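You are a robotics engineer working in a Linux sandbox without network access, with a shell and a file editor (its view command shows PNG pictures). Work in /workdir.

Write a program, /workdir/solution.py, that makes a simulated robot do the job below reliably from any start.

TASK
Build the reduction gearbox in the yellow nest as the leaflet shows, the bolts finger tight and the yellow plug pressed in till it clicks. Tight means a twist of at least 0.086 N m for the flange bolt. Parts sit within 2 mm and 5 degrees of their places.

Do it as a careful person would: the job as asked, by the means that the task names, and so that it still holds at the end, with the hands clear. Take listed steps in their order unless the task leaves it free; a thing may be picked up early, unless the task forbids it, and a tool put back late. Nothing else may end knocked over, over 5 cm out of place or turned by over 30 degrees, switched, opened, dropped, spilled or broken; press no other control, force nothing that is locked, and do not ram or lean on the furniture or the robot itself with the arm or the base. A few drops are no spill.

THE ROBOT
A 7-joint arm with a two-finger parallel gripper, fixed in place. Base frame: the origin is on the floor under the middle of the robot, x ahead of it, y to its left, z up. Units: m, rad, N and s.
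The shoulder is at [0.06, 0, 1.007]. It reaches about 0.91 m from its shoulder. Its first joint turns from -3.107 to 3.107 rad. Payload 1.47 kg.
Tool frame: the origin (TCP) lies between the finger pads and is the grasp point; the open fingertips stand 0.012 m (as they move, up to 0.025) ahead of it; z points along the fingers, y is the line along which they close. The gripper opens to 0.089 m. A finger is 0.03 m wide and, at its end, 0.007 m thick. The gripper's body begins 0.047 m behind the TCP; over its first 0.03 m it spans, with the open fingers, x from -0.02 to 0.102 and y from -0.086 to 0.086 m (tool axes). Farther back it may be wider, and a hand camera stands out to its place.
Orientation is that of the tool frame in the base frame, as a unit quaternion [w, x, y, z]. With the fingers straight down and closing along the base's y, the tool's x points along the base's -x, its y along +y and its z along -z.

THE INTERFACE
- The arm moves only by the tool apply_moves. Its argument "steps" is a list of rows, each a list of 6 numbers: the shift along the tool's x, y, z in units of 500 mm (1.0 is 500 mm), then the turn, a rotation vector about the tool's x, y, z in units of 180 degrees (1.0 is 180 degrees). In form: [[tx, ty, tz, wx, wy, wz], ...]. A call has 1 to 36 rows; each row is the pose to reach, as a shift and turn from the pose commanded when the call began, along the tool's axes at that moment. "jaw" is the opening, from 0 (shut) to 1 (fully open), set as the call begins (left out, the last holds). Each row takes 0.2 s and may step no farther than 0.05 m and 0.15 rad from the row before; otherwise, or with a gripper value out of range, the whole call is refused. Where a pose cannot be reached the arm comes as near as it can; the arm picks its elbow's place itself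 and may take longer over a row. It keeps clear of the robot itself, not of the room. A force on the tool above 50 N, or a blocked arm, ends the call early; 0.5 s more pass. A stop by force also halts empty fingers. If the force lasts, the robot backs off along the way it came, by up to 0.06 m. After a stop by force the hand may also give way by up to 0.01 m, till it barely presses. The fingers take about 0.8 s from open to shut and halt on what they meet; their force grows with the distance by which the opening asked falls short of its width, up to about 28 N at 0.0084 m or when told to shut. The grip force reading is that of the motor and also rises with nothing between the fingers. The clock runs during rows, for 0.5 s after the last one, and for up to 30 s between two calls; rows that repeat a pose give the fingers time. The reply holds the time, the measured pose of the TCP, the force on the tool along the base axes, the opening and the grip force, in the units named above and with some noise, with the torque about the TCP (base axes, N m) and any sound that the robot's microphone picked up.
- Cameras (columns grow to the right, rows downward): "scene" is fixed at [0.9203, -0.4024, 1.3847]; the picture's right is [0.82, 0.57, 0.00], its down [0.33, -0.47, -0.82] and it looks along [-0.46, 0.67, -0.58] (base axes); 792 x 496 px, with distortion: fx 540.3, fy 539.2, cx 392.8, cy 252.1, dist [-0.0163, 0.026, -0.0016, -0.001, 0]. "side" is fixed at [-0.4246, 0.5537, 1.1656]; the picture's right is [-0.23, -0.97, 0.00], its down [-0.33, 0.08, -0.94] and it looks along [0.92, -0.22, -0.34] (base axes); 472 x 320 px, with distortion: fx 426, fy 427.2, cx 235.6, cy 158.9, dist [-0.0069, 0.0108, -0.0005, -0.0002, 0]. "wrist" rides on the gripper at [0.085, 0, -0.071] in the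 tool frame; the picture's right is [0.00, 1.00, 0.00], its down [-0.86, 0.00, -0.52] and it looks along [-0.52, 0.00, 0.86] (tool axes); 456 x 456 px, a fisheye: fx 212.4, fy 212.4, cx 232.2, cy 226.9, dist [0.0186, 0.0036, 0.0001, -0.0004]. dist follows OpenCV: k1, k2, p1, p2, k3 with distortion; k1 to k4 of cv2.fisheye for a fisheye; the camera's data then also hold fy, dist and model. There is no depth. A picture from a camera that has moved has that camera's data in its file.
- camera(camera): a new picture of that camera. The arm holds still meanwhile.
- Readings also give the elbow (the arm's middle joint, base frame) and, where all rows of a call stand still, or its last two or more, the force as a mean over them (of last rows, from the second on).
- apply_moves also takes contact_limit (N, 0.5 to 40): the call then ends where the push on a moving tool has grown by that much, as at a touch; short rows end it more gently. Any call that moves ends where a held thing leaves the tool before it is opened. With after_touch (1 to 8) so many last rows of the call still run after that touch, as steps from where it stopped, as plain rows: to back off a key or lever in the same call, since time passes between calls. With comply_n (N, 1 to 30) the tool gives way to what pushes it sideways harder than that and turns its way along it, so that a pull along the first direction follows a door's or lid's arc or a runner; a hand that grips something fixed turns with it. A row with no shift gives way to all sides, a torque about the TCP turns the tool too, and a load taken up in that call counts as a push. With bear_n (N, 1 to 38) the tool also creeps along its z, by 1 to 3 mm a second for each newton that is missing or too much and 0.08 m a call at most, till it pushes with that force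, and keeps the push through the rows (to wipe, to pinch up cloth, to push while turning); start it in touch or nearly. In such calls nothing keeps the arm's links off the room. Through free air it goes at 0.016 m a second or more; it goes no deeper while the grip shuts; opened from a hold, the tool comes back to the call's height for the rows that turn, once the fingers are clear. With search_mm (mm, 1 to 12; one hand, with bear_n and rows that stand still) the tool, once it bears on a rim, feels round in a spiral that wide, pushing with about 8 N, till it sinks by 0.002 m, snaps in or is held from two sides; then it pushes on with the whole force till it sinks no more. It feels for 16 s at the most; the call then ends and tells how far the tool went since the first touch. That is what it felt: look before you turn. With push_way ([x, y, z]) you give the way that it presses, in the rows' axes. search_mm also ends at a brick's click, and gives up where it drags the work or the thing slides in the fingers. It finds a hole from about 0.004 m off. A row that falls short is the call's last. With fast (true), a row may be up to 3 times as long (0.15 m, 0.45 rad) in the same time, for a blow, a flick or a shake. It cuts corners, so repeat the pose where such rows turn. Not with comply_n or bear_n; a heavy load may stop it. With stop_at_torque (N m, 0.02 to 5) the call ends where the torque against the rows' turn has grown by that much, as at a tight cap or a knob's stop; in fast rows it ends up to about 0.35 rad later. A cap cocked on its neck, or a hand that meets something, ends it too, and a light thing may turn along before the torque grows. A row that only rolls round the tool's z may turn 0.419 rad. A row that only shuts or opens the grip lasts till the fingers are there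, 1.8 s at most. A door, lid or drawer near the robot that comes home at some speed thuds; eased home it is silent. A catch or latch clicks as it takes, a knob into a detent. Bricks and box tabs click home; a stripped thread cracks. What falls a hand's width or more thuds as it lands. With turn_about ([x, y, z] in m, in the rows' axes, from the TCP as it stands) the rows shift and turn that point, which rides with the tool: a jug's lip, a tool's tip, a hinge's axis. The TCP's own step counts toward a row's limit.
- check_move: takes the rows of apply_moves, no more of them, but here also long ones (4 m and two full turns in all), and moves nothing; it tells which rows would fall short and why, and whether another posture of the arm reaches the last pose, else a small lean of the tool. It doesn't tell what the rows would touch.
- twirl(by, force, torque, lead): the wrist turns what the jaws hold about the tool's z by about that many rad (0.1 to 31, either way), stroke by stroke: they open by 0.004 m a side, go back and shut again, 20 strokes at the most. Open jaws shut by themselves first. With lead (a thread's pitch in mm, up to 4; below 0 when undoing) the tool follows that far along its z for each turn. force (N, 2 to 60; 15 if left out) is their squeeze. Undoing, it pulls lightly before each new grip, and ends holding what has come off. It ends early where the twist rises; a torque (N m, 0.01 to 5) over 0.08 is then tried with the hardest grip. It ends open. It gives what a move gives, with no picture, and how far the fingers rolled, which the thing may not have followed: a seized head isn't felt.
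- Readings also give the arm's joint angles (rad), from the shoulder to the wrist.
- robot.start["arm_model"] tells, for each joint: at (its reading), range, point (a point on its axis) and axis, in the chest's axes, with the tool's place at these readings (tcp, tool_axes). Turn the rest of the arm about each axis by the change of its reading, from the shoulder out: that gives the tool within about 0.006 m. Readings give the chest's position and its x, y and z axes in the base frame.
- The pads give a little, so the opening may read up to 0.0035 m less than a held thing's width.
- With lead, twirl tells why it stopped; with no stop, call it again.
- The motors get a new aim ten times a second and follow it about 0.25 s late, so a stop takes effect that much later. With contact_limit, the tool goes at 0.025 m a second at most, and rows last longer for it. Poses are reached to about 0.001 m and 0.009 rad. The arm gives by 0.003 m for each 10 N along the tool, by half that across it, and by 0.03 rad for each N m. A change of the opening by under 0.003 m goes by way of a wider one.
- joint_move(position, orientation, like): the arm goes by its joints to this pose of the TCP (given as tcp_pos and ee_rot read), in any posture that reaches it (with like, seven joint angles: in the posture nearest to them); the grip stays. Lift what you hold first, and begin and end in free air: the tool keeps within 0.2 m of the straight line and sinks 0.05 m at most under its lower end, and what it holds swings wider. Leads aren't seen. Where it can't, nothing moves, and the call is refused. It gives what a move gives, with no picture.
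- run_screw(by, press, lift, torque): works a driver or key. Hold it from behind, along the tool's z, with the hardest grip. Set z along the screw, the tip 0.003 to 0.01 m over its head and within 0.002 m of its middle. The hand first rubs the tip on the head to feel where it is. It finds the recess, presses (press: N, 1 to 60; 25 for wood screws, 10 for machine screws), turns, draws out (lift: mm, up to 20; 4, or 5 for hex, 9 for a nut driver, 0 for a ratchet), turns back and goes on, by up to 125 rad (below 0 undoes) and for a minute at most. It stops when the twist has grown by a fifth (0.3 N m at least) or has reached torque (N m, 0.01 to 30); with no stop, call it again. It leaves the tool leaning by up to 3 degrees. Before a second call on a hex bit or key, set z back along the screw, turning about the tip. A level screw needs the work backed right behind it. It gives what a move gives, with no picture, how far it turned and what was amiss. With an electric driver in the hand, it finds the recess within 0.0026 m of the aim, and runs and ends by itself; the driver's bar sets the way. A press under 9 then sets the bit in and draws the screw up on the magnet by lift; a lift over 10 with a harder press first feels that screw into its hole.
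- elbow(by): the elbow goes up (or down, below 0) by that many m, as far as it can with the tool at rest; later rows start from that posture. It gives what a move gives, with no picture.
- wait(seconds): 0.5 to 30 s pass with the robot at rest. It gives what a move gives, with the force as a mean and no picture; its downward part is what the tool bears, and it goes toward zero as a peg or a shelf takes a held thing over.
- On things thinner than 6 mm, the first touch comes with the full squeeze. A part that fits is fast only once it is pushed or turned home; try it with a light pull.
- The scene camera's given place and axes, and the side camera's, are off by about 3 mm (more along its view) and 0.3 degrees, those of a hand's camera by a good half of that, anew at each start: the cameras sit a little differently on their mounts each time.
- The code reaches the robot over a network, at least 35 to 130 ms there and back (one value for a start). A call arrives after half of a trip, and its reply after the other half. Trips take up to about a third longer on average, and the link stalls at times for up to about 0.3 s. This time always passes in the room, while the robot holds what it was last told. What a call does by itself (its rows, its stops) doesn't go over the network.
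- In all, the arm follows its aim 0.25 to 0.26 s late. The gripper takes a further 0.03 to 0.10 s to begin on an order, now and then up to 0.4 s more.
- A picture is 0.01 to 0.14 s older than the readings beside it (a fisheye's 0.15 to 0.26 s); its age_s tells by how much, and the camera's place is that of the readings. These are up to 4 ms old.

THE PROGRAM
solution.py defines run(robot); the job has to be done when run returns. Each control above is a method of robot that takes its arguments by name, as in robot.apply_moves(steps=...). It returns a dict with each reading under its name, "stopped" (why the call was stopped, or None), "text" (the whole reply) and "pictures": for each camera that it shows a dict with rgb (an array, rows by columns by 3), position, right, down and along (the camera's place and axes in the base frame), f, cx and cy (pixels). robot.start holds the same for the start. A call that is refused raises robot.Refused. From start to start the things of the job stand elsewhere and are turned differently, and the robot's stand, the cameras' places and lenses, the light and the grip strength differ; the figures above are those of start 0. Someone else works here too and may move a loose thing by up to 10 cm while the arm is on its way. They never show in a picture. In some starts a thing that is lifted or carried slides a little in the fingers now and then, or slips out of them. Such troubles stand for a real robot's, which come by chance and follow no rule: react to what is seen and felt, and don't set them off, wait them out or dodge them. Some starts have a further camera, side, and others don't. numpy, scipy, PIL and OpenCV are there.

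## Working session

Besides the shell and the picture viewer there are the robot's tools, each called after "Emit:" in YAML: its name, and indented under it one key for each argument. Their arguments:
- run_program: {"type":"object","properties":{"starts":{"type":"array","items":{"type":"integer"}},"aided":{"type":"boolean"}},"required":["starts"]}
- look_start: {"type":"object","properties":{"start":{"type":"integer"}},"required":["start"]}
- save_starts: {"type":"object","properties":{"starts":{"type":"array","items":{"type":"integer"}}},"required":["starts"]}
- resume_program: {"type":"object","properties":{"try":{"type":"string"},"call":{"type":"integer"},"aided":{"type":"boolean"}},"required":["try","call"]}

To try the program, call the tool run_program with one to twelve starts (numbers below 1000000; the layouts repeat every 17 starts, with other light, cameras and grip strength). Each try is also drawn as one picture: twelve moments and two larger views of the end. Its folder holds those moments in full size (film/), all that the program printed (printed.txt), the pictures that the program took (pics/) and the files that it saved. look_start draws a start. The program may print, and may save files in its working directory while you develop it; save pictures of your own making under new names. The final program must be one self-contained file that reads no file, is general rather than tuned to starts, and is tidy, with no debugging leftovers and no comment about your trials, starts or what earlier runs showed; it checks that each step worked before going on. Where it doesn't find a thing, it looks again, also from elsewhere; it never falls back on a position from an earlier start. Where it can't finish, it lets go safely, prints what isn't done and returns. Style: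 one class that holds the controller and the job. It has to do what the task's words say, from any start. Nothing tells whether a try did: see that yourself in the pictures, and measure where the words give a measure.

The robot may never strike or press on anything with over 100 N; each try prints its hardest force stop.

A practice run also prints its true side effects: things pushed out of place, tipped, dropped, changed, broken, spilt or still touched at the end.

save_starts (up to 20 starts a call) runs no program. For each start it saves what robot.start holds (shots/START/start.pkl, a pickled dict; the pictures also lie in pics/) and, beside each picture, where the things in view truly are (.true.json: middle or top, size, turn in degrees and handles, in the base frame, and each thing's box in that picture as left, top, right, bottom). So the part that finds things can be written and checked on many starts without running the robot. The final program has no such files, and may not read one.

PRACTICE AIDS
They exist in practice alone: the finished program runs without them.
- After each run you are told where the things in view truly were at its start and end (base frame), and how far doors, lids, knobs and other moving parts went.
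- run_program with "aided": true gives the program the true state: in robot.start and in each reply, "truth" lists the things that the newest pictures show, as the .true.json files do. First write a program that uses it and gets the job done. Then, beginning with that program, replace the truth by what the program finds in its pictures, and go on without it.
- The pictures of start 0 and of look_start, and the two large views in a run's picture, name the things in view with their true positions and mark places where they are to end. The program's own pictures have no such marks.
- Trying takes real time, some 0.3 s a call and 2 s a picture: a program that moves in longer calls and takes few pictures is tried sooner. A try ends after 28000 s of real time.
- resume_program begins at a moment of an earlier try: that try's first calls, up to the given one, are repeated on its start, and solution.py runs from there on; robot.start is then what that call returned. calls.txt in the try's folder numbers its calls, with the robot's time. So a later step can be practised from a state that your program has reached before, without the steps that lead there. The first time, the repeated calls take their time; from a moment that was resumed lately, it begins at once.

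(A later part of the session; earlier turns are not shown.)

```bash
cd /workdir; cat build.sh; wc -l src/*; cat src/f_job.py
```

```text
#!/bin/sh
# build.sh [dev]: joins the parts into solution.py
cd /workdir; cat src/[a-y]_*.py > dev/gb.py
if [ "$1" = dev ]; then cat dev/gb.py src/z_shim.py > solution.py; elif [ "$1" = final ]; then cp dev/gb.py solution.py; fi
  300 src/a_base.py
  120 src/b_parts.py
  363 src/c_vision.py
  181 src/d_arm.py
  261 src/e_planning.py
  426 src/f_job.py
 1651 total

# -------------------------------------------------------------------- the job

# Where the wrist camera looks at the bench from: x, y, height, and heading and pitch in degrees.
LOOKOUTS = [(-420, -50, 280, 30, 0), (-200, -170, 230, 30, 0), (20, -170, 270, 30, 0), (250, 0, 240, 20, 10),
            (360, 60, 270, -90, -15), (130, 30, 230, -90, 0), (-120, 30, 270, -90, -15), (-330, 60, 230, -90, 0),
            (-250, 0, 270, 160, 10), (0, -170, 230, 150, 0), (220, -170, 270, 150, 0), (440, -50, 240, 150, 0)]
LOOKOUT_SHIFTS = [(0, 0, 0, 0, 0), (60, 25, -15, 20, 0), (-60, -25, 20, -20, 0)]
CRUISE = 150.0                            # the empty hand passes over any part at this height
BOLT_LEAD, BOLT_TWIST, TIGHT_FOOT = 1.25, 0.15, 20.0
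ATTEMPTS = 7


def lookout(arm, x, y, z, heading, pitch):
    """The tool's pose for a lookout, as near to it as the arm gets."""
    position = np.array([x, y, z], float)
    azimuth = bearing_of(position - arm.shoulder)
    offset = wrap(np.radians(heading) - azimuth)
    orientation = facing(azimuth + np.copysign(max(abs(offset), 0.5), offset), -np.radians(pitch))
    tool = pose(position) @ orientation @ pose(-CAMERA_MOUNT[:3, 3])
    while stretch(arm, tool) > REACH:
        tool[:2, 3] -= 10 * np.array([np.cos(azimuth), np.sin(azimuth)])
    return tool


class GearboxBuilder:
    """Drives the arm and builds the gearbox. A setback raises RuntimeError and leads to a new look round."""

    def __init__(self, robot):
        self.robot, self.reading = robot, robot.start
        self.bench = np.eye(4)                    # the bench frame in the base frame
        self.aim, self.adrift = self.tool, False  # the commanded pose, and whether it is only roughly known
        self.mount, self.rays = CAMERA_MOUNT, fisheye_rays(robot.start["pictures"]["wrist"])
        self.stand = (-290, 100, 290, TABLE[3])   # wherever the leaflet stands, it is within this
        self.bare = bare_relief(self.stand)
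        self.site = SimpleNamespace(arm=arm_in(self.bench, robot.start), relief=self.bare, failed=[])
        self.case = pose((0, 0, NEST_TOP))
        self.loose, self.built = [], []
        self.held = None                          # the move under way, while its part is in the hand
        self.tours = 0

    # ------------------------------------------------------------- moving

    @property
    def tool(self):
        turn = Rotation.from_quat(np.roll(self.reading["ee_rot"], -1)).as_rotvec()
        return inverse(self.bench) @ pose(1000 * np.array(self.reading["tcp_pos"]), turn)

    @property
    def width(self):
        return 1000 * self.reading["width"]

    @property
    def carried(self):
        """The pose of the part in the hand."""
        return self.tool @ inverse(self.held.hold.tool)

    def call(self, control, aim=None, **arguments):
        """Runs a control that is to end at the aim, if it has one, and tells whether it got there."""
        try:
            self.reading = control(**arguments)
        except self.robot.Refused as refusal:
            raise RuntimeError(f"the robot refused a move: {refusal}") from None
        arrived = aim is not None and not self.reading["stopped"] and "out of reach" not in self.reading["text"]
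        self.aim, self.adrift = (aim, self.adrift) if arrived else (self.tool, True)
        if self.held and (self.width < 2.5 or "left the tool" in self.reading["text"]):
            name, self.held = self.held.thing.kind, None
            raise RuntimeError(f"the {name} slipped out of the fingers")
        return arrived

    def follow(self, poses, **options):
        """Moves through the poses, a row each, and tells whether it got to the last."""
        while poses:
            offsets = [inverse(self.aim) @ goal for goal in poses[:36]]
            offsets = list(takewhile(lambda offset: np.linalg.norm(rotvec_of(offset)) < 2.9, offsets))
            rows = [[*(offset[:3, 3] / 500).tolist(), *(rotvec_of(offset) / np.pi).tolist()] for offset in offsets]
            if not self.call(self.robot.apply_moves, poses[len(rows) - 1], steps=rows, **options):
                return False
            poses = poses[len(rows):]
        return True

    def jump(self, goal, angles):
        """Goes by the joints to a pose close by, after which the commanded pose is known exactly."""
        target = self.bench @ goal
        orientation = np.roll(Rotation.from_matrix(target[:3, :3]).as_quat(), 1)
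        self.adrift = not self.call(self.robot.joint_move, goal, position=(target[:3, 3] / 1000).tolist(),
                                    orientation=orientation.tolist(), like=[float(angle) for angle in angles])

    def set_jaw(self, opening):
        self.follow([self.aim], jaw=float(opening / OPEN))

    def moving_points(self):
        """Points on the hand and on what it holds, in the tool frame."""
        if not self.held:
            return hand_points(0, 40, OPEN)
        hold = self.held.hold
        return np.vstack([hand_points(hold.width), apply(inverse(hold.tool), body_points(self.held.thing.kind))])

    def travel(self, goal, **options):
        """Goes over everything to the goal, or as far down toward it as is safe at speed."""
        now, (then, _) = self.reading["joint angles"], posture(self.site.arm, goal)
        rough = (then[0] - now[0]) - (then[6] - now[6])
        turn = rough + wrap(swing_and_heading(goal)[1] - swing_and_heading(self.aim)[1] - rough)
        relief = with_things(self.site.relief, self.loose, LOOSE_HEADROOM)
        rows = route(relief, self.aim, goal, turn, self.moving_points(), 0 if self.held else CRUISE)
        if not self.follow(rows, **options):
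            self.site.failed.append(goal)
            raise RuntimeError("the arm did not get where it was sent")
        if self.adrift:
            self.jump(self.aim, self.reading["joint angles"])

    def rise(self, height):
        self.follow(line(self.aim, raised(self.aim, height), 16))

    def lower(self, goal, force=5.0, stride=5.0):
        """Goes slowly to the goal and tells whether it got there without meeting anything."""
        return self.follow(line(self.aim, goal, stride) + [goal], contact_limit=force)

    def bear(self, force, rows=4, **options):
        """Pushes straight down with this force."""
        self.call(self.robot.apply_moves, steps=[[0.0] * 6] * rows, bear_n=force,
                  push_way=(-self.aim[2, :3]).tolist(), **options)

    # ------------------------------------------------------------- seeing

    def snapshot(self):
        self.follow([self.aim] * 2)
        picture = self.robot.camera(camera="wrist")["pictures"]["wrist"]
        return make_view(picture, self.tool, self.width, self.mount, self.rays)

    def look(self):
        view = self.snapshot()
        add_cues(view, self.stand, self.loose + self.built)
        return view

    def tour(self):
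        """Views of the whole bench, from other places than the last time."""
        shift, views = LOOKOUT_SHIFTS[self.tours % len(LOOKOUT_SHIFTS)], []
        self.tours += 1
        for place in np.add(LOOKOUTS, shift):
            self.travel(lookout(self.site.arm, *place), jaw=1.0)
            views.append(self.snapshot())
        return views

    def move_frame(self, change):
        self.bench, self.aim = self.bench @ change, inverse(change) @ self.aim
        self.site.arm = arm_in(self.bench, self.robot.start)

    def spot_nest(self):
        """Where any camera shows the nest; the arm swings aside if it hides it."""
        for swing in (0, 0.5, -1.0):
            if swing:
                about_shoulder = turned(self.site.arm.shoulder, swing) @ pose(-self.site.arm.shoulder)
                self.jump(raised(about_shoulder @ self.aim, 30), self.reading["joint angles"] + swing * np.eye(7)[0])
            for camera in sorted(self.robot.start["pictures"]):
                frame = find_nest(self.robot.camera(camera=camera)["pictures"][camera])
                if frame is not None:
                    return frame
        raise RuntimeError("no camera shows the yellow nest")

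    def find_bench(self):
        """Measures the bench, the camera's mount and the leaflet's place, and finds the parts."""
        self.move_frame(self.spot_nest())
        for _ in LOOKOUT_SHIFTS:
            views = self.tour()
            change, mount, agreeing = calibrate(views, CAMERA_MOUNT)
            if agreeing >= 20:
                break
        else:
            raise RuntimeError("the marks on the nest and the plate can't be made out")
        self.move_frame(change)
        self.mount = mount
        for view in views:
            view.pose = inverse(change) @ view.tool @ mount
        self.stand = find_leaflet(views)
        self.site.relief = self.bare = bare_relief(self.stand)
        self.survey(views)

    def survey(self, views):
        """Finds the parts that are still needed."""
        for view in views:
            add_cues(view, self.stand, self.built)
        wanted = {kind: count - sum(thing.kind == kind for thing in self.built) for kind, count in COUNTS.items()}
        self.loose = detect(views, self.built, wanted)

    def around(self, thing, distance):
        return [other for other in apart_from(self.loose + self.built, thing)
                if np.linalg.norm(other.centre - thing.centre) < distance + extent_of(other.kind)]

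    def sight(self, view, thing, shift):
        """The loose part as the view shows it near its last place, or None if it is not there."""
        others = self.around(thing, 120)
        seen = fit([without(view, others)], thing, freedom(thing, shift), occluders=others)
        return seen if seen.colour > 0.25 and merit(seen) > 0.3 else None

    def has_left(self, view, thing):
        """Whether the view plainly shows that a part is no longer at its place."""
        seen = fit([view], thing, freedom(thing, 1.0), occluders=self.around(thing, 120), trials=20, passes=1)
        return seen.area > 120 and seen.colour < 0 and seen.edges < 0.25

    def measure_case(self, view):
        """Follows the case, which has some play in the nest, by its own outline or the cover's."""
        casting = [thing for thing in self.built if thing.kind in CASTINGS][-1]
        seen = fit([view], casting, (0.8, 0.8, 0, 0, 0, 0.012), occluders=self.around(casting, 120), colour_weight=0)
        if seen.edges > 0.2:
            motion = seen.pose @ inverse(casting.pose)
            self.case = motion @ self.case
            self.set_built([moved(thing, motion) for thing in self.built])

    def set_built(self, things):
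        self.built = things
        self.site.relief = with_things(self.bare, things, FIXED_HEADROOM)

    # ----------------------------------------------------------- handling

    def pick(self, move):
        """Looks at the part from close by, grips it and checks its width."""
        hold, thing = move.hold, move.thing
        self.travel(raised(move.start @ hold.tool, 60), jaw=float(hold.approach / OPEN))
        view = self.look()
        seen = self.sight(view, thing, 2.0)
        if seen is None or any(self.has_left(view, other) for other in apart_from(self.around(thing, 130), *self.built)):
            raise RuntimeError(f"the {thing.kind} or a part near it is not where it was")
        grasp = seen.pose @ inverse(thing.pose) @ move.start @ hold.tool
        self.follow(line(self.aim, raised(grasp, self.aim[2, 3] - grasp[2, 3]), 5))
        self.lower(grasp)
        if self.tool[2, 3] - grasp[2, 3] < 2.5:
            self.set_jaw(0)
            if abs(self.width + 1.5 - hold.width) < 4:
                off = inverse(grasp) @ self.tool                # the fingers centre the part along their line
                hold.tool = hold.tool @ pose(off[:3, 3] * (1, 0, 1), rotvec_of(off) * (0, 1, 0))
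                self.loose, self.held = apart_from(self.loose, thing), move
                return
            self.set_jaw(hold.approach)
        self.site.failed.append(grasp)
        raise RuntimeError(f"the {thing.kind} could not be gripped")

    def let_go(self):
        opening, self.held = self.held.hold.release, None
        self.set_jaw(opening)
        self.rise(max(70.0, sunk(self.site.relief[-1:], [self.aim], hand_points(opening))[0, 0]))

    def set_down(self, target):
        """Puts the held part on the table and checks that it stays there."""
        thing, goal = part(self.held.thing.kind, target), target @ self.held.hold.tool
        self.travel(raised(goal, 20))
        if self.lower(raised(goal, 4), 3.0):
            self.lower(raised(goal, -1.5), 3.0, 1.5)
        self.loose.append(thing)
        self.let_go()
        seen = self.sight(self.look(), thing, 2.0)
        if seen is None:
            raise RuntimeError(f"the {thing.kind} did not stay where it was put")
        self.loose[-1] = seen

    def insert(self, todo, spin):
        """Feels the held part into its seat; returns how far short of it the part stopped."""
        for attempt in range(3):
            target = self.case @ spin
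            goal = target @ self.held.hold.tool
            depth = sunk(self.site.relief[1:2], [target], body_points(todo.kind))[0, 0]
            self.travel(raised(goal, depth + 12))
            self.lower(raised(goal, depth + 1))
            self.lower(pose((*(target - self.carried)[:2, 3], -1.5)) @ goal)
            self.bear(8)
            for _ in range(3):
                before = (self.carried - target)[2, 3]
                if before > 1.5 + todo.slack:
                    self.bear(10, search_mm=3 + attempt)
                gap = (self.carried - target)[2, 3]
                if gap > before - 1.5:
                    break
            if gap < min(6.5, 0.55 * depth):
                return gap
            self.rise(depth - gap + 15)
            if self.built:
                self.measure_case(self.look())
        raise RuntimeError(f"{todo.name} does not go into its place")

    def feel_top(self, thing, span, force=0):
        """By how much a part in the gearbox stands too high, felt with the fingertips this far apart."""
        tool = pose((0, 0, np.ceil(length_of(thing.kind)) + fingertip(span))) @ facing(0)
        relief = with_things(self.bare, apart_from(self.built + self.loose, thing), FIXED_HEADROOM)
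        places = spun(turned(thing.pose[:3, 3], rotvec_of(self.case)[2]), 2 if thing.kind != "dowel" else 12)
        found = best_place(self.site, relief, places, tool, (span,), slack=2.0)
        if found is None:
            raise RuntimeError(f"the {thing.kind} can't be reached to check it")
        goal = found[0] @ tool
        self.travel(raised(goal, 20), jaw=span / OPEN)
        self.lower(raised(goal, -4), 4.0, 3.0)
        if force and self.tool[2, 3] > goal[2, 3] - 2:
            self.bear(force, 8)
        excess = self.tool[2, 3] - goal[2, 3]
        self.rise(30)
        return excess

    def fit_part(self, todo):
        """Carries out one step of the leaflet and checks it."""
        for _ in range(10):
            move, to_seat = next_move(self.site, self.loose, todo, self.case @ todo.seat)
            if move is None:
                raise RuntimeError(f"{todo.name} is not to be seen, or there is no way to take it")
            self.pick(move)
            if to_seat:
                break
            self.set_down(move.target)
        else:
            raise RuntimeError(f"{todo.name} can't be brought into a good position")
        spin, earlier = inverse(self.case) @ move.target, self.built
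        try:
            sure = self.insert(todo, spin) < 1.2
            if todo.kind == "plug":
                self.bear(18, 6)
                sure = "snap" in self.reading["text"] or (self.carried - self.case @ spin)[2, 3] < 0.5
            self.let_go()
        except RuntimeError:
            if self.held or np.linalg.norm((self.tool @ inverse(move.hold.tool) - move.target)[:2, 3]) > 15:
                raise
            sure = False                                      # it slipped over its seat and may have gone in
            self.set_jaw(move.hold.release)
            self.rise(70)
        self.set_built(earlier + [part(todo.kind, self.case @ spin)])
        try:
            self.check_seated(todo, move, sure)
        except RuntimeError:
            self.set_built(self.built[:-1])
            raise

    def check_seated(self, todo, move, sure):
        """Checks the newest part by eye and, in doubt, by touch. One that is jammed is taken out again."""
        view = self.look()
        self.measure_case(view)
        thing = self.built[-1]
        seen = fit([view], thing, (0.5, 0.5, 0, 0, 0, 0), occluders=self.built[:-1], colour_weight=0, passes=1)
        if sure and seen.edges > 0.2:
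            return
        excess = self.feel_top(thing, todo.span, 25 if todo.kind == "plug" else 15)
        if excess > 1.5:
            grasp = raised(thing.pose @ move.hold.tool, excess + 1)
            self.travel(raised(grasp, 20), jaw=float(move.hold.release / OPEN))
            self.lower(grasp)
            self.set_jaw(0)
            self.held = move if self.width > 2.5 else None
        if abs(excess) > 1.5:
            raise RuntimeError(f"{todo.name} does not sit right")

    def tighten(self, hole):
        """Twirls a bolt down till the twist rises, and checks that its head has come down."""
        def bolt_at(foot):
            return part("bolt", self.case @ pose((*hole, foot)))

        bolt = min(self.built, key=lambda thing: np.linalg.norm(thing.centre - bolt_at(TIGHT_FOOT).centre))
        self.set_built([bolt_at(TIGHT_FOOT) if thing is bolt else thing for thing in self.built])
        bolt = min(self.built, key=lambda thing: np.linalg.norm(thing.centre - bolt.centre))
        excess = self.feel_top(bolt, 0)
        tool = pose((0, 0, 63.5 + excess + fingertip(13))) @ facing(0)
        found = best_place(self.site, self.site.relief, spun(bolt.pose, 36), tool, (23,), slack=8.0)
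        if found is None or excess < -2:
            raise RuntimeError("a bolt is not in its hole, or can't be reached")
        self.travel(raised(found[0] @ tool, 20), jaw=23 / OPEN)
        self.lower(found[0] @ tool)
        for _ in range(4):
            self.call(self.robot.twirl, by=31, lead=BOLT_LEAD, torque=BOLT_TWIST, force=15)
            tight = "rose to the torque" in self.reading["text"]
            if tight or "hold nothing" in self.reading["text"]:
                break
        self.rise(50)
        self.measure_case(self.look())
        if not tight or self.feel_top(bolt_at(TIGHT_FOOT), 0) > 1.5:
            raise RuntimeError("a bolt did not come down tight")

    # ------------------------------------------------------ the whole job

    def free_hand(self):
        """Puts down what the hand holds, on a free spot or where it came from, and lifts the hand."""
        if self.held:
            thing, hold = self.held.thing, self.held.hold
            spots = standing_at(free_spots(self.site, self.loose, thing, radius_of(thing.kind)))
            found = len(spots) and best_place(self.site, with_things(self.site.relief, self.loose, LOOSE_HEADROOM),
                                              spots, hold.tool, (hold.release, hold.width))
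            self.set_down(found[0] if found else self.held.start)
        self.rise(max(CRUISE - self.aim[2, 3], 1))

    def persist(self, action):
        """Repeats an action after setbacks, each time from a new look round."""
        for attempt in range(ATTEMPTS):
            try:
                if attempt:
                    self.free_hand()
                    self.survey(self.tour())
                return action()
            except RuntimeError as setback:
                print(f"Setback: {setback}.")
                if attempt == ATTEMPTS - 1:
                    raise

    def leave(self):
        """Lets go of anything and takes the hand away from the gearbox."""
        with suppress(RuntimeError):
            self.free_hand()
        with suppress(RuntimeError):
            if self.held:
                self.lower(raised(self.aim, -max(self.carried[2, 3], 1)))
                self.let_go()
        with suppress(RuntimeError):
            if self.tours:
                self.travel(lookout(self.site.arm, 0, -170, 320, -90, 0), jaw=1.0)

    def build(self):
        fitting = [(f"fit {todo.name}", partial(self.fit_part, todo)) for todo in STEPS]
        tightening = [("tighten a bolt", partial(self.tighten, hole)) for hole in BOLT_HOLES]
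        remaining = fitting[:-1] + tightening + fitting[-1:]
        try:
            self.find_bench()
            while remaining:
                self.persist(remaining[0][1])
                remaining.pop(0)
        except RuntimeError as setback:
            print(f"Giving up, because {setback}. Not done: {', '.join(name for name, _ in remaining)}.")
        self.leave()
        if not remaining:
            print("The gearbox is built, with its bolts tight and its plug in.")


def run(robot):
    GearboxBuilder(robot).build()
```

```bash
cd /workdir; cat src/a_base.py src/b_parts.py
```

```text
"""Builds the reduction gearbox in the yellow nest.

Lengths are millimetres and poses are 4x4 matrices. Most of the work is done in
the bench frame: its origin is on the table under the middle of the nest, x runs
along the table to the right, y away from the robot and z up.
"""
from contextlib import suppress
from functools import lru_cache, partial
from itertools import takewhile
from types import SimpleNamespace

import cv2
import numpy as np
from scipy.ndimage import maximum_filter1d
from scipy.optimize import least_squares
from scipy.spatial.transform import Rotation

UP = np.array([0.0, 0.0, 1.0])

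# ------------------------------------------------------------------ the bench

TABLE_HEIGHT = 730.0
NEST_TOP, PLATE_TOP = 12.0, 21.7
TABLE = (-447, -203, 447, 342)            # rectangles: left, front, right, back
NEST = (-107, -71, 107, 71)
PLATE = (147, -51, 377, 39)
LABEL = (-38, -69, 38, -51)
LEAFLET_WIDTH, LEAFLET_SLOPE, LEAFLET_TOP = 420.0, 1.73, 265.0
POSTS = [(-86.5, 0), (-70, 16), (-70, -16), (68, 46), (68, -46), (85, 30), (85, -30)]
POST_TOP = 29.0
# Screws and holes that serve as calibration marks: x, y, z, radius.
MARKS = np.array(
    [(x, y, NEST_TOP + 0.2, 4.0) for x in (-96, 96) for y in (-60, 60)]
    + [(x, y, PLATE_TOP, 6.5) for x, y in ((177, 19), (247, 19), (167, -31), (212, -31))]
    + [(x, -31, PLATE_TOP, 4.3) for x in (262, 310, 358)])

# ------------------------------------------------------------------- geometry


def pose(position=(0, 0, 0), rotvec=(0, 0, 0)):
    """The pose with this position and rotation vector."""
    matrix = np.eye(4)
    matrix[:3, :3] = cv2.Rodrigues(np.array(rotvec, float))[0]
    matrix[:3, 3] = position
    return matrix


def turned(position, yaw):
    return pose(position, (0, 0, yaw))


def raised(matrix, height):
    return pose((0, 0, height)) @ matrix


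def apply(matrix, points):
    return points @ matrix[:3, :3].T + matrix[:3, 3]


def inverse(matrix):
    return np.linalg.inv(matrix)


def rotvec_of(matrix):
    return Rotation.from_matrix(matrix[:3, :3]).as_rotvec()


def wrap(angle):
    return (angle + np.pi) % (2 * np.pi) - np.pi


def bearing_of(vector):
    return np.arctan2(vector[1], vector[0])


def ring(count):
    """Unit vectors round the z axis."""
    angle = (np.arange(count) + 0.5) * 2 * np.pi / count
    return np.stack([np.cos(angle), np.sin(angle), 0 * angle], 1)


def inside(rectangle, x, y, margin=0.0):
    left, front, right, back = rectangle
    return (x > left - margin) & (x < right + margin) & (y > front - margin) & (y < back + margin)


def support_height(x, y):
    return NEST_TOP * inside(NEST, x, y) + PLATE_TOP * inside(PLATE, x, y)


# ------------------------------------------------------------------- the hand

OPEN = 89.0
PAD = 16.0                                # half the width of a finger
CAMERA_MOUNT = pose((85, 0, -70.6), (0, -0.5433, 0)) @ turned((0, 0, 0), np.pi / 2)


def fingertip(width):
    """How far the fingertips stand ahead of the TCP at this opening."""
    return np.sqrt(55.0 ** 2 - (35.465 - (OPEN - width) / 2) ** 2) - 30.04


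def finger_boxes(width):
    """One finger with its linkage, as boxes x0, x1, y0, y1, z0, z1 in the tool frame."""
    y, z = width / 2, fingertip(width)
    return [(-PAD, PAD, y, y + 7.5, z - 41, z), (-9, 9, y, y + 14.5, z - 45, z - 8),
            (-14, 14, max(y - 2, 0), y + 18, -50, z - 41), (-13, 13, y + 6, y + 31, -60, z - 51),
            (-8, 8, y + 6, y + 42, -70, z - 58), (-8, 8, y + 6, y + 51, -80, z - 65)]


# The hand's body, its camera and the wrist (the halves with y > 0).
BODY_BOXES = [(-24, 31, 0, 52, -75, -47), (-38, 38, 0, 53, -170, -75), (-59, -38, 0, 18, -120, -81),
              (74, 111, 0, 15, -101, -66), (38, 74, 0, 7, -128, -92), (-50, 50, 0, 55, -290, -170)]

# ------------------------------------------------------------------- pictures


def distort(lens, x, y, z):
    """Pixel coordinates of points given in a camera's own frame."""
    k = [float(value) for value in lens["dist"]]
    if lens["model"] == "fisheye":
        radius = np.sqrt(x * x + y * y) + 1e-6
        angle = np.arctan2(radius, z)
        square = angle * angle
        scale = angle * (1 + square * (k[0] + square * (k[1] + square * (k[2] + square * k[3])))) / radius
    else:
        square = (x * x + y * y) / (z * z)
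        scale = (1 + square * (k[0] + square * k[1])) / z
    return x * scale * lens["f"] + lens["cx"], y * scale * lens["fy"] + lens["cy"]


def project(view, points):
    local = (np.asarray(points, np.float32) - view.pose[:3, 3].astype(np.float32)) \
        @ view.pose[:3, :3].astype(np.float32)
    return distort(view.lens, local[..., 0], local[..., 1], local[..., 2])


def sample(image, pixels):
    """The image at these pixel coordinates, zero outside it."""
    u, v = (np.asarray(p, np.float32) for p in pixels)
    values = cv2.remap(image, u.reshape(-1, u.shape[-1]), v.reshape(-1, u.shape[-1]), cv2.INTER_LINEAR)
    return values.reshape(u.shape + image.shape[2:])


def fisheye_rays(lens):
    """The direction of each pixel in the camera's frame."""
    rows, columns = lens["rgb"].shape[:2]
    x, y = np.meshgrid((np.arange(columns) - lens["cx"]) / lens["f"], (np.arange(rows) - lens["cy"]) / lens["fy"])
    radius = np.hypot(x, y) + 1e-9
    angles = np.linspace(0, 1.7, 400)
    radii = (distort(lens, np.sin(angles), 0 * angles, np.cos(angles))[0] - lens["cx"]) / lens["f"]
    angle = np.interp(radius, radii, angles)
    return np.dstack([x / radius * np.sin(angle), y / radius * np.sin(angle), np.cos(angle)]).astype(np.float32)


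def unobstructed(lens, mount, width):
    """Mask of the wrist picture without its dark corners and the hand."""
    rows, columns = lens["rgb"].shape[:2]
    mask = np.zeros((rows, columns), np.uint8)
    cv2.circle(mask, (round(lens["cx"]), round(lens["cy"])), round(1.05 * lens["f"]), 1, -1)
    camera = SimpleNamespace(lens=lens, pose=mount)
    for x0, x1, y0, y1, z0, z1 in finger_boxes(width) + BODY_BOXES[:1]:
        for side in (-1, 1):
            corners = [(x, side * y, z) for x in (x0, x1) for y in np.linspace(y0, y1, 3) for z in (z0, z1)]
            outline = cv2.convexHull(np.stack(project(camera, corners), 1))
            cv2.fillConvexPoly(mask, np.round(outline).astype(np.int32), 0)
    mask[round(lens["cy"] + 0.6 * lens["f"]):] = 0
    return cv2.erode(mask, np.ones((5, 5)), borderValue=0)


def edge_field(rgb, mask):
    """Edges as (cos, sin) of twice their normal's angle, scaled to about 1 on their crest."""
    smooth = cv2.GaussianBlur(rgb.astype(np.float32), (0, 0), 0.6)
    dx, dy = cv2.Scharr(smooth, -1, 1, 0) / 32, cv2.Scharr(smooth, -1, 0, 1) / 32
    xx, yy, xy = (dx * dx).mean(2), (dy * dy).mean(2), (dx * dy).mean(2)
    strength = np.sqrt(xx + yy)
    scale = mask / ((strength + 1e-3) * (cv2.dilate(strength, np.ones((3, 3))) + 3.0))
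    return np.dstack([(xx - yy) * scale, 2 * xy * scale, mask]).astype(np.float32)


def make_view(picture, tool, width, mount, rays):
    mask = unobstructed(picture, mount, width)
    return SimpleNamespace(lens=picture, tool=tool, pose=tool @ mount, rays=rays, mask=mask,
                           edges=edge_field(picture["rgb"], mask), cues=None)


def edge_normals(view, points, tangents):
    """What edge_field holds where the picture has an edge along these tangents."""
    (u0, v0), (u1, v1) = project(view, points - 0.5 * tangents), project(view, points + 0.5 * tangents)
    angle = 2 * np.arctan2(u1 - u0, v0 - v1)
    return np.stack([np.cos(angle), np.sin(angle)], -1)


def edge_response(view, points, normals):
    return (sample(view.edges, project(view, points))[..., :2] * normals).sum(-1)


# ---------------------------------------------------------------- calibration


def find_nest(picture):
    """Rough pose of the bench frame in the base frame from one picture, or None."""
    step = 4.0
    x, y = np.meshgrid(np.arange(-900, 1000, step), np.arange(-950, 950, step))
    camera = SimpleNamespace(lens=picture, pose=np.eye(4))
    camera.pose[:3] = np.column_stack([picture[key] for key in ("right", "down", "along", "position")])
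    camera.pose[:3, 3] *= 1000
    points = np.dstack([x, y, 0 * x + TABLE_HEIGHT + NEST_TOP])
    sight = points - camera.pose[:3, 3]
    ahead = sight @ camera.pose[:3, 2] > 0.45 * np.linalg.norm(sight, axis=2)
    red, green, blue = np.moveaxis(sample(picture["rgb"], project(camera, points)) * ahead[..., None] * 1.0, 2, 0)
    table = (green > 1.12 * red) & (green > 1.02 * blue) & (green > 30)
    yellow = ((red > 1.9 * blue) & (green > 1.6 * blue) & (red > 0.95 * green) & (red > 60)).astype(np.uint8)
    yellow = cv2.morphologyEx(yellow, cv2.MORPH_OPEN, np.ones((3, 3)))
    best, best_misfit = None, 110.0
    for contour in cv2.findContours(yellow, cv2.RETR_EXTERNAL, cv2.CHAIN_APPROX_SIMPLE)[0]:
        (column, row), (length, depth), angle = cv2.minAreaRect(contour)
        if length < depth:
            length, depth, angle = depth, length, angle + 90
        border = cv2.drawContours(np.zeros_like(yellow), [contour], -1, 1, 15)
        cv2.drawContours(border, [contour], -1, 0, -1)
        misfit = abs(length * step - 2 * NEST[2]) + abs(depth * step - 2 * NEST[3]) \
            + 100 * (1 - table[border > 0].mean())
        if misfit < best_misfit:
            frame = turned((x[0, 0] + column * step, y[0, 0] + row * step, TABLE_HEIGHT), np.radians(angle))
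            best = frame if frame[:2, 1] @ frame[:2, 3] > 0 else frame @ turned((0, 0, 0), np.pi)
            best_misfit = misfit
    return best


def circle_response(view, centre, radius, span, step):
    """How well a level circle shows on a grid of places round the centre; None if out of sight."""
    around = ring(20)
    points = centre + radius * around
    sight = view.pose[:3, 3] - centre
    if sample(view.edges, project(view, points))[:, 2].min() < 1 or np.linalg.norm(sight) > 1.6 * sight[2]:
        return None
    shifts = np.arange(-span, span + 1e-6, step)
    grid = np.dstack([*np.meshgrid(shifts, shifts), np.zeros((len(shifts),) * 2)])
    normals = edge_normals(view, points, np.cross(UP, around))
    return grid, edge_response(view, points + grid[:, :, None], normals).mean(-1)


def match_marks(views):
    """The shift and turn of the bench frame, up to 3 cm and 6 degrees, that best meets the marks."""
    span, shifts = 54, np.arange(-30, 31)
    maps = np.zeros((len(MARKS), 2 * span + 1, 2 * span + 1), np.float32)
    for view in views:
        for index, mark in enumerate(MARKS):
            found = circle_response(view, mark[:3], mark[3], span, 1.0)
            if found is not None:
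                maps[index] += cv2.GaussianBlur(cv2.dilate(found[1].clip(0) ** 2, np.ones((5, 5))), (0, 0), 1.5)
    x, y = np.meshgrid(shifts, shifts)
    trials = []
    for yaw in np.radians(np.arange(-6, 6.1, 0.5)):
        moved = apply(turned((0, 0, 0), yaw), MARKS[:, :3]) - MARKS[:, :3] + span
        total = sum(sample(grid, (x + dx, y + dy)) for grid, (dx, dy, _) in zip(maps, moved))
        peak = total.argmax()
        trials.append((total.flat[peak], x.flat[peak], y.flat[peak], yaw))
    _, dx, dy, yaw = max(trials)
    return turned((dx, dy, 0), yaw)


def calibrate(views, mount):
    """Solves for the bench frame (within the views' frame) and the camera's mount.

    Returns both and the number of sightings of marks that agree with them.
    """
    frame, agreeing = match_marks(views), 0

    def cameras(x):
        return [SimpleNamespace(lens=view.lens, edges=view.edges, pose=view.tool @ mount @ pose(x[3:6], x[6:] / 200))
                for view in views]

    def marks(x):
        return apply(frame @ turned((x[0], x[1], 0), x[2] / 200), MARKS[:, :3])

    def residuals(x):
        seen, places = cameras(x), marks(x)
        errors = [np.array(project(seen[i], places[j]), float) - pixel for i, j, pixel in sightings]
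        return np.concatenate(errors + [x[3:] / 20])

    x = np.zeros(9)
    for span, step in ((6.0, 0.4), (2.0, 0.15), (1.2, 0.1)):
        sightings = []
        for i, camera in enumerate(cameras(x)):
            for j, place in enumerate(marks(x)):
                found = circle_response(camera, place, MARKS[j, 3], span, step)
                if found is not None and found[1].max() > 0.45:
                    weight = (found[1] - 0.9 * found[1].max()).clip(0)
                    shift = (found[0] * weight[..., None]).sum((0, 1)) / weight.sum()
                    sightings.append((i, j, np.array(project(camera, place + shift), float)))
        if len(sightings) < 8:
            return frame, mount, 0
        solution = least_squares(lambda d: residuals(x + d - 1), np.ones(9), loss="cauchy",
                                 f_scale=step * 2, diff_step=0.02)
        x = x + solution.x - 1
        agreeing = int((np.linalg.norm(solution.fun[:-6].reshape(-1, 2), axis=1) < 0.7).sum())
    return frame @ turned((x[0], x[1], 0), x[2] / 200), mount @ pose(x[3:6], x[6:] / 200), agreeing


# ------------------------------------------------------------------ the parts

STEEL, BLACK, BRASS, YELLOW, RED, SHADE, HOLE = range(7)
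BOLT_HOLES = [(-70, 0), (68, 30), (68, -30)]
DOWEL_HOLES = [(18, 40), (-30, -36)]


def lathe(*sections):
    """A round part from sections (radius, from, to, colour); later ones show on earlier ones."""
    return [(0, 0, *section) for section in sections]


def posts(places, *section):
    return [(x, y, *section) for x, y in places]


def shell(inset, *section):
    """The pear-shaped outline that case and cover share."""
    return [(x, 0, min(34.0, 34 + 0.24 * x) - inset, *section) for x in np.linspace(-37.5, 37.5, 9)]


# Every part is a union of upright cylinders (x, y, radius, from, to, colour) standing on z = 0.
SHAPES = {kind: np.array(cylinders, np.float32) for kind, cylinders in {
    "case": shell(0, 0, 26, STEEL) + posts(BOLT_HOLES, 10, 0, 26, STEEL) + posts(DOWEL_HOLES, 9.8, 0, 26, STEEL)
    + shell(5.5, 25, 26, SHADE) + posts(BOLT_HOLES, 3.8, 25, 26, HOLE) + posts(DOWEL_HOLES, 5.8, 25, 26, HOLE),
    "cover": shell(0.7, 0, 43, STEEL) + posts(BOLT_HOLES, 9.5, 0, 54, STEEL) + posts(DOWEL_HOLES, 9.8, 0, 12.4, STEEL)
    + posts([(x, 0) for x in np.linspace(-37.5, 37.5, 9)], 19.4, 43, 54, STEEL)
    + posts(BOLT_HOLES, 4.2, 53, 54, HOLE) + posts([(-37.5, 0), (37.5, 0)], 7, 53, 54, HOLE)
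    + lathe((8.8, 53, 54, HOLE)) + posts(DOWEL_HOLES, 5.8, 11.4, 12.4, HOLE),
    "bearing": lathe((14, 0, 11.4, STEEL), (12.1, 0, 11.4, RED), (7.8, 0, 11.4, SHADE), (5.7, 0, 11.4, HOLE)),
    "gear": lathe((24.4, 0, 11.5, STEEL), (7.5, 0, 11.5, HOLE)),
    "spacer": lathe((10.6, 0, 18, BRASS), (7.3, 0, 18, HOLE)),
    "dowel": lathe((5.6, 0.6, 21.2, BLACK)),
    "plug": lathe((9, 0, 6, YELLOW), (12.6, 6, 16, YELLOW), (10, 15, 16, BRASS)),
    "bolt": lathe((3.8, 0, 60.5, BRASS), (8.9, 60.5, 62, BRASS), (6.4, 62, 71, BRASS)),
    "layshaft": lathe((5.7, 0.5, 11, STEEL), (8.3, 11, 32, STEEL), (12.8, 15, 28, STEEL), (7.5, 32, 45, STEEL),
                      (5.2, 45, 57, STEEL)),
    "input shaft": lathe((5.7, 0.5, 11, STEEL), (8.4, 11, 46, STEEL), (12.8, 31, 43, STEEL), (5.7, 46, 70.5, STEEL),
                         (5.1, 70.5, 87.5, BLACK)),
    "drive shaft": lathe((5.7, 0.5, 12, STEEL), (10.5, 12, 14, STEEL), (7.5, 14, 45, STEEL), (5.6, 45, 71, STEEL),
                         (5.2, 71, 87.5, BLACK)),
}.items()}
COUNTS = {kind: {"bearing": 6, "gear": 2, "dowel": 2, "bolt": 3}.get(kind, 1) for kind in SHAPES}
CASTINGS = ("case", "cover")
# How a part rests on its side: the height of its foot's middle and the slope of its axis.
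ON_ITS_SIDE = {"bearing": (14, 0), "spacer": (10.5, 0), "dowel": (6, 0), "plug": (12.5, 0), "bolt": (3.8, 0.078),
               "layshaft": (11.5, 0), "input shaft": (11.5, 0), "drive shaft": (11.4, -0.07)}


def length_of(kind):
    return float(SHAPES[kind][:, 4].max())


def radius_of(kind):
    return float((np.hypot(*SHAPES[kind][:, :2].T) + SHAPES[kind][:, 2]).max())


def extent_of(kind):
    return max(radius_of(kind), length_of(kind) / 2)


def on_its_side(kind):
    """The pose of a part that lies at the origin with its top toward x."""
    height, slope = ON_ITS_SIDE[kind]
    return pose((-length_of(kind) / 2, 0, height), (0, np.pi / 2 - slope, 0))


def part(kind, place):
    """A part at a pose that has its origin at the part's foot and z along its axis."""
    return SimpleNamespace(kind=kind, pose=place, shape=SHAPES[kind], centre=apply(place, UP * length_of(kind) / 2),
                           tilt=np.arccos(np.clip(place[2, 2], -1, 1)))


def moved(thing, motion):
    return part(thing.kind, motion @ thing.pose)


def apart_from(things, *left_out):
    return [thing for thing in things if all(thing is not other for other in left_out)]


def cast(shape, origin, directions):
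    """How far each ray goes before it meets the shape (inf if never), and which cylinder it meets."""
    x, y, radius, bottom, top = shape[:, :5].T
    ox, oy = origin[0] - x, origin[1] - y
    dx, dy, dz = directions.T[..., None] + 1e-7
    a, b = dx * dx + dy * dy, dx * ox + dy * oy
    square = b * b - a * (ox * ox + oy * oy - radius * radius)
    root = np.sqrt(square.clip(0))
    low, high = (bottom - origin[2]) / dz, (top - origin[2]) / dz
    enter = np.maximum((-b - root) / a, np.minimum(low, high))
    leave = np.minimum((root - b) / a, np.maximum(low, high))
    enter = np.where((square > 0) & (enter < leave) & (enter > 0), enter - 1e-3 * np.arange(len(x)), np.inf)
    return enter.min(1), enter.argmin(1)


def distance_to(thing, origin, directions):
    return cast(thing.shape, apply(inverse(thing.pose), origin), directions @ thing.pose[:3, :3])


def silhouette(view, thing, limit=np.inf):
    """At most about limit of the pixels that show the thing.

    Returns their rows, columns, points and colours, and how many pixels each stands for.
    """
    x, y, radius, bottom, top = thing.shape[:, :5].T
    box = [(a, b, c) for a in np.linspace((x - radius).min(), (x + radius).max(), 3)
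           for b in np.linspace((y - radius).min(), (y + radius).max(), 3)
           for c in np.linspace(bottom.min(), top.max(), 3)]
    u, v = project(view, apply(thing.pose, np.array(box)))
    left, right = np.clip([u.min() - 1, u.max() + 2], 0, view.mask.shape[1]).astype(int)
    upper, lower = np.clip([v.min() - 1, v.max() + 2], 0, view.mask.shape[0]).astype(int)
    stride = int(np.sqrt((right - left) * (lower - upper) / limit)) + 1
    rows, columns = np.mgrid[upper:lower:stride, left:right:stride].reshape(2, -1)
    directions = view.rays[rows, columns] @ view.pose[:3, :3].T.astype(np.float32)
    distance, index = distance_to(thing, view.pose[:3, 3], directions)
    hit = np.isfinite(distance)
    points = view.pose[:3, 3] + directions[hit] * distance[hit, None]
    return rows[hit], columns[hit], points, thing.shape[index[hit], 5].astype(int), stride * stride
```

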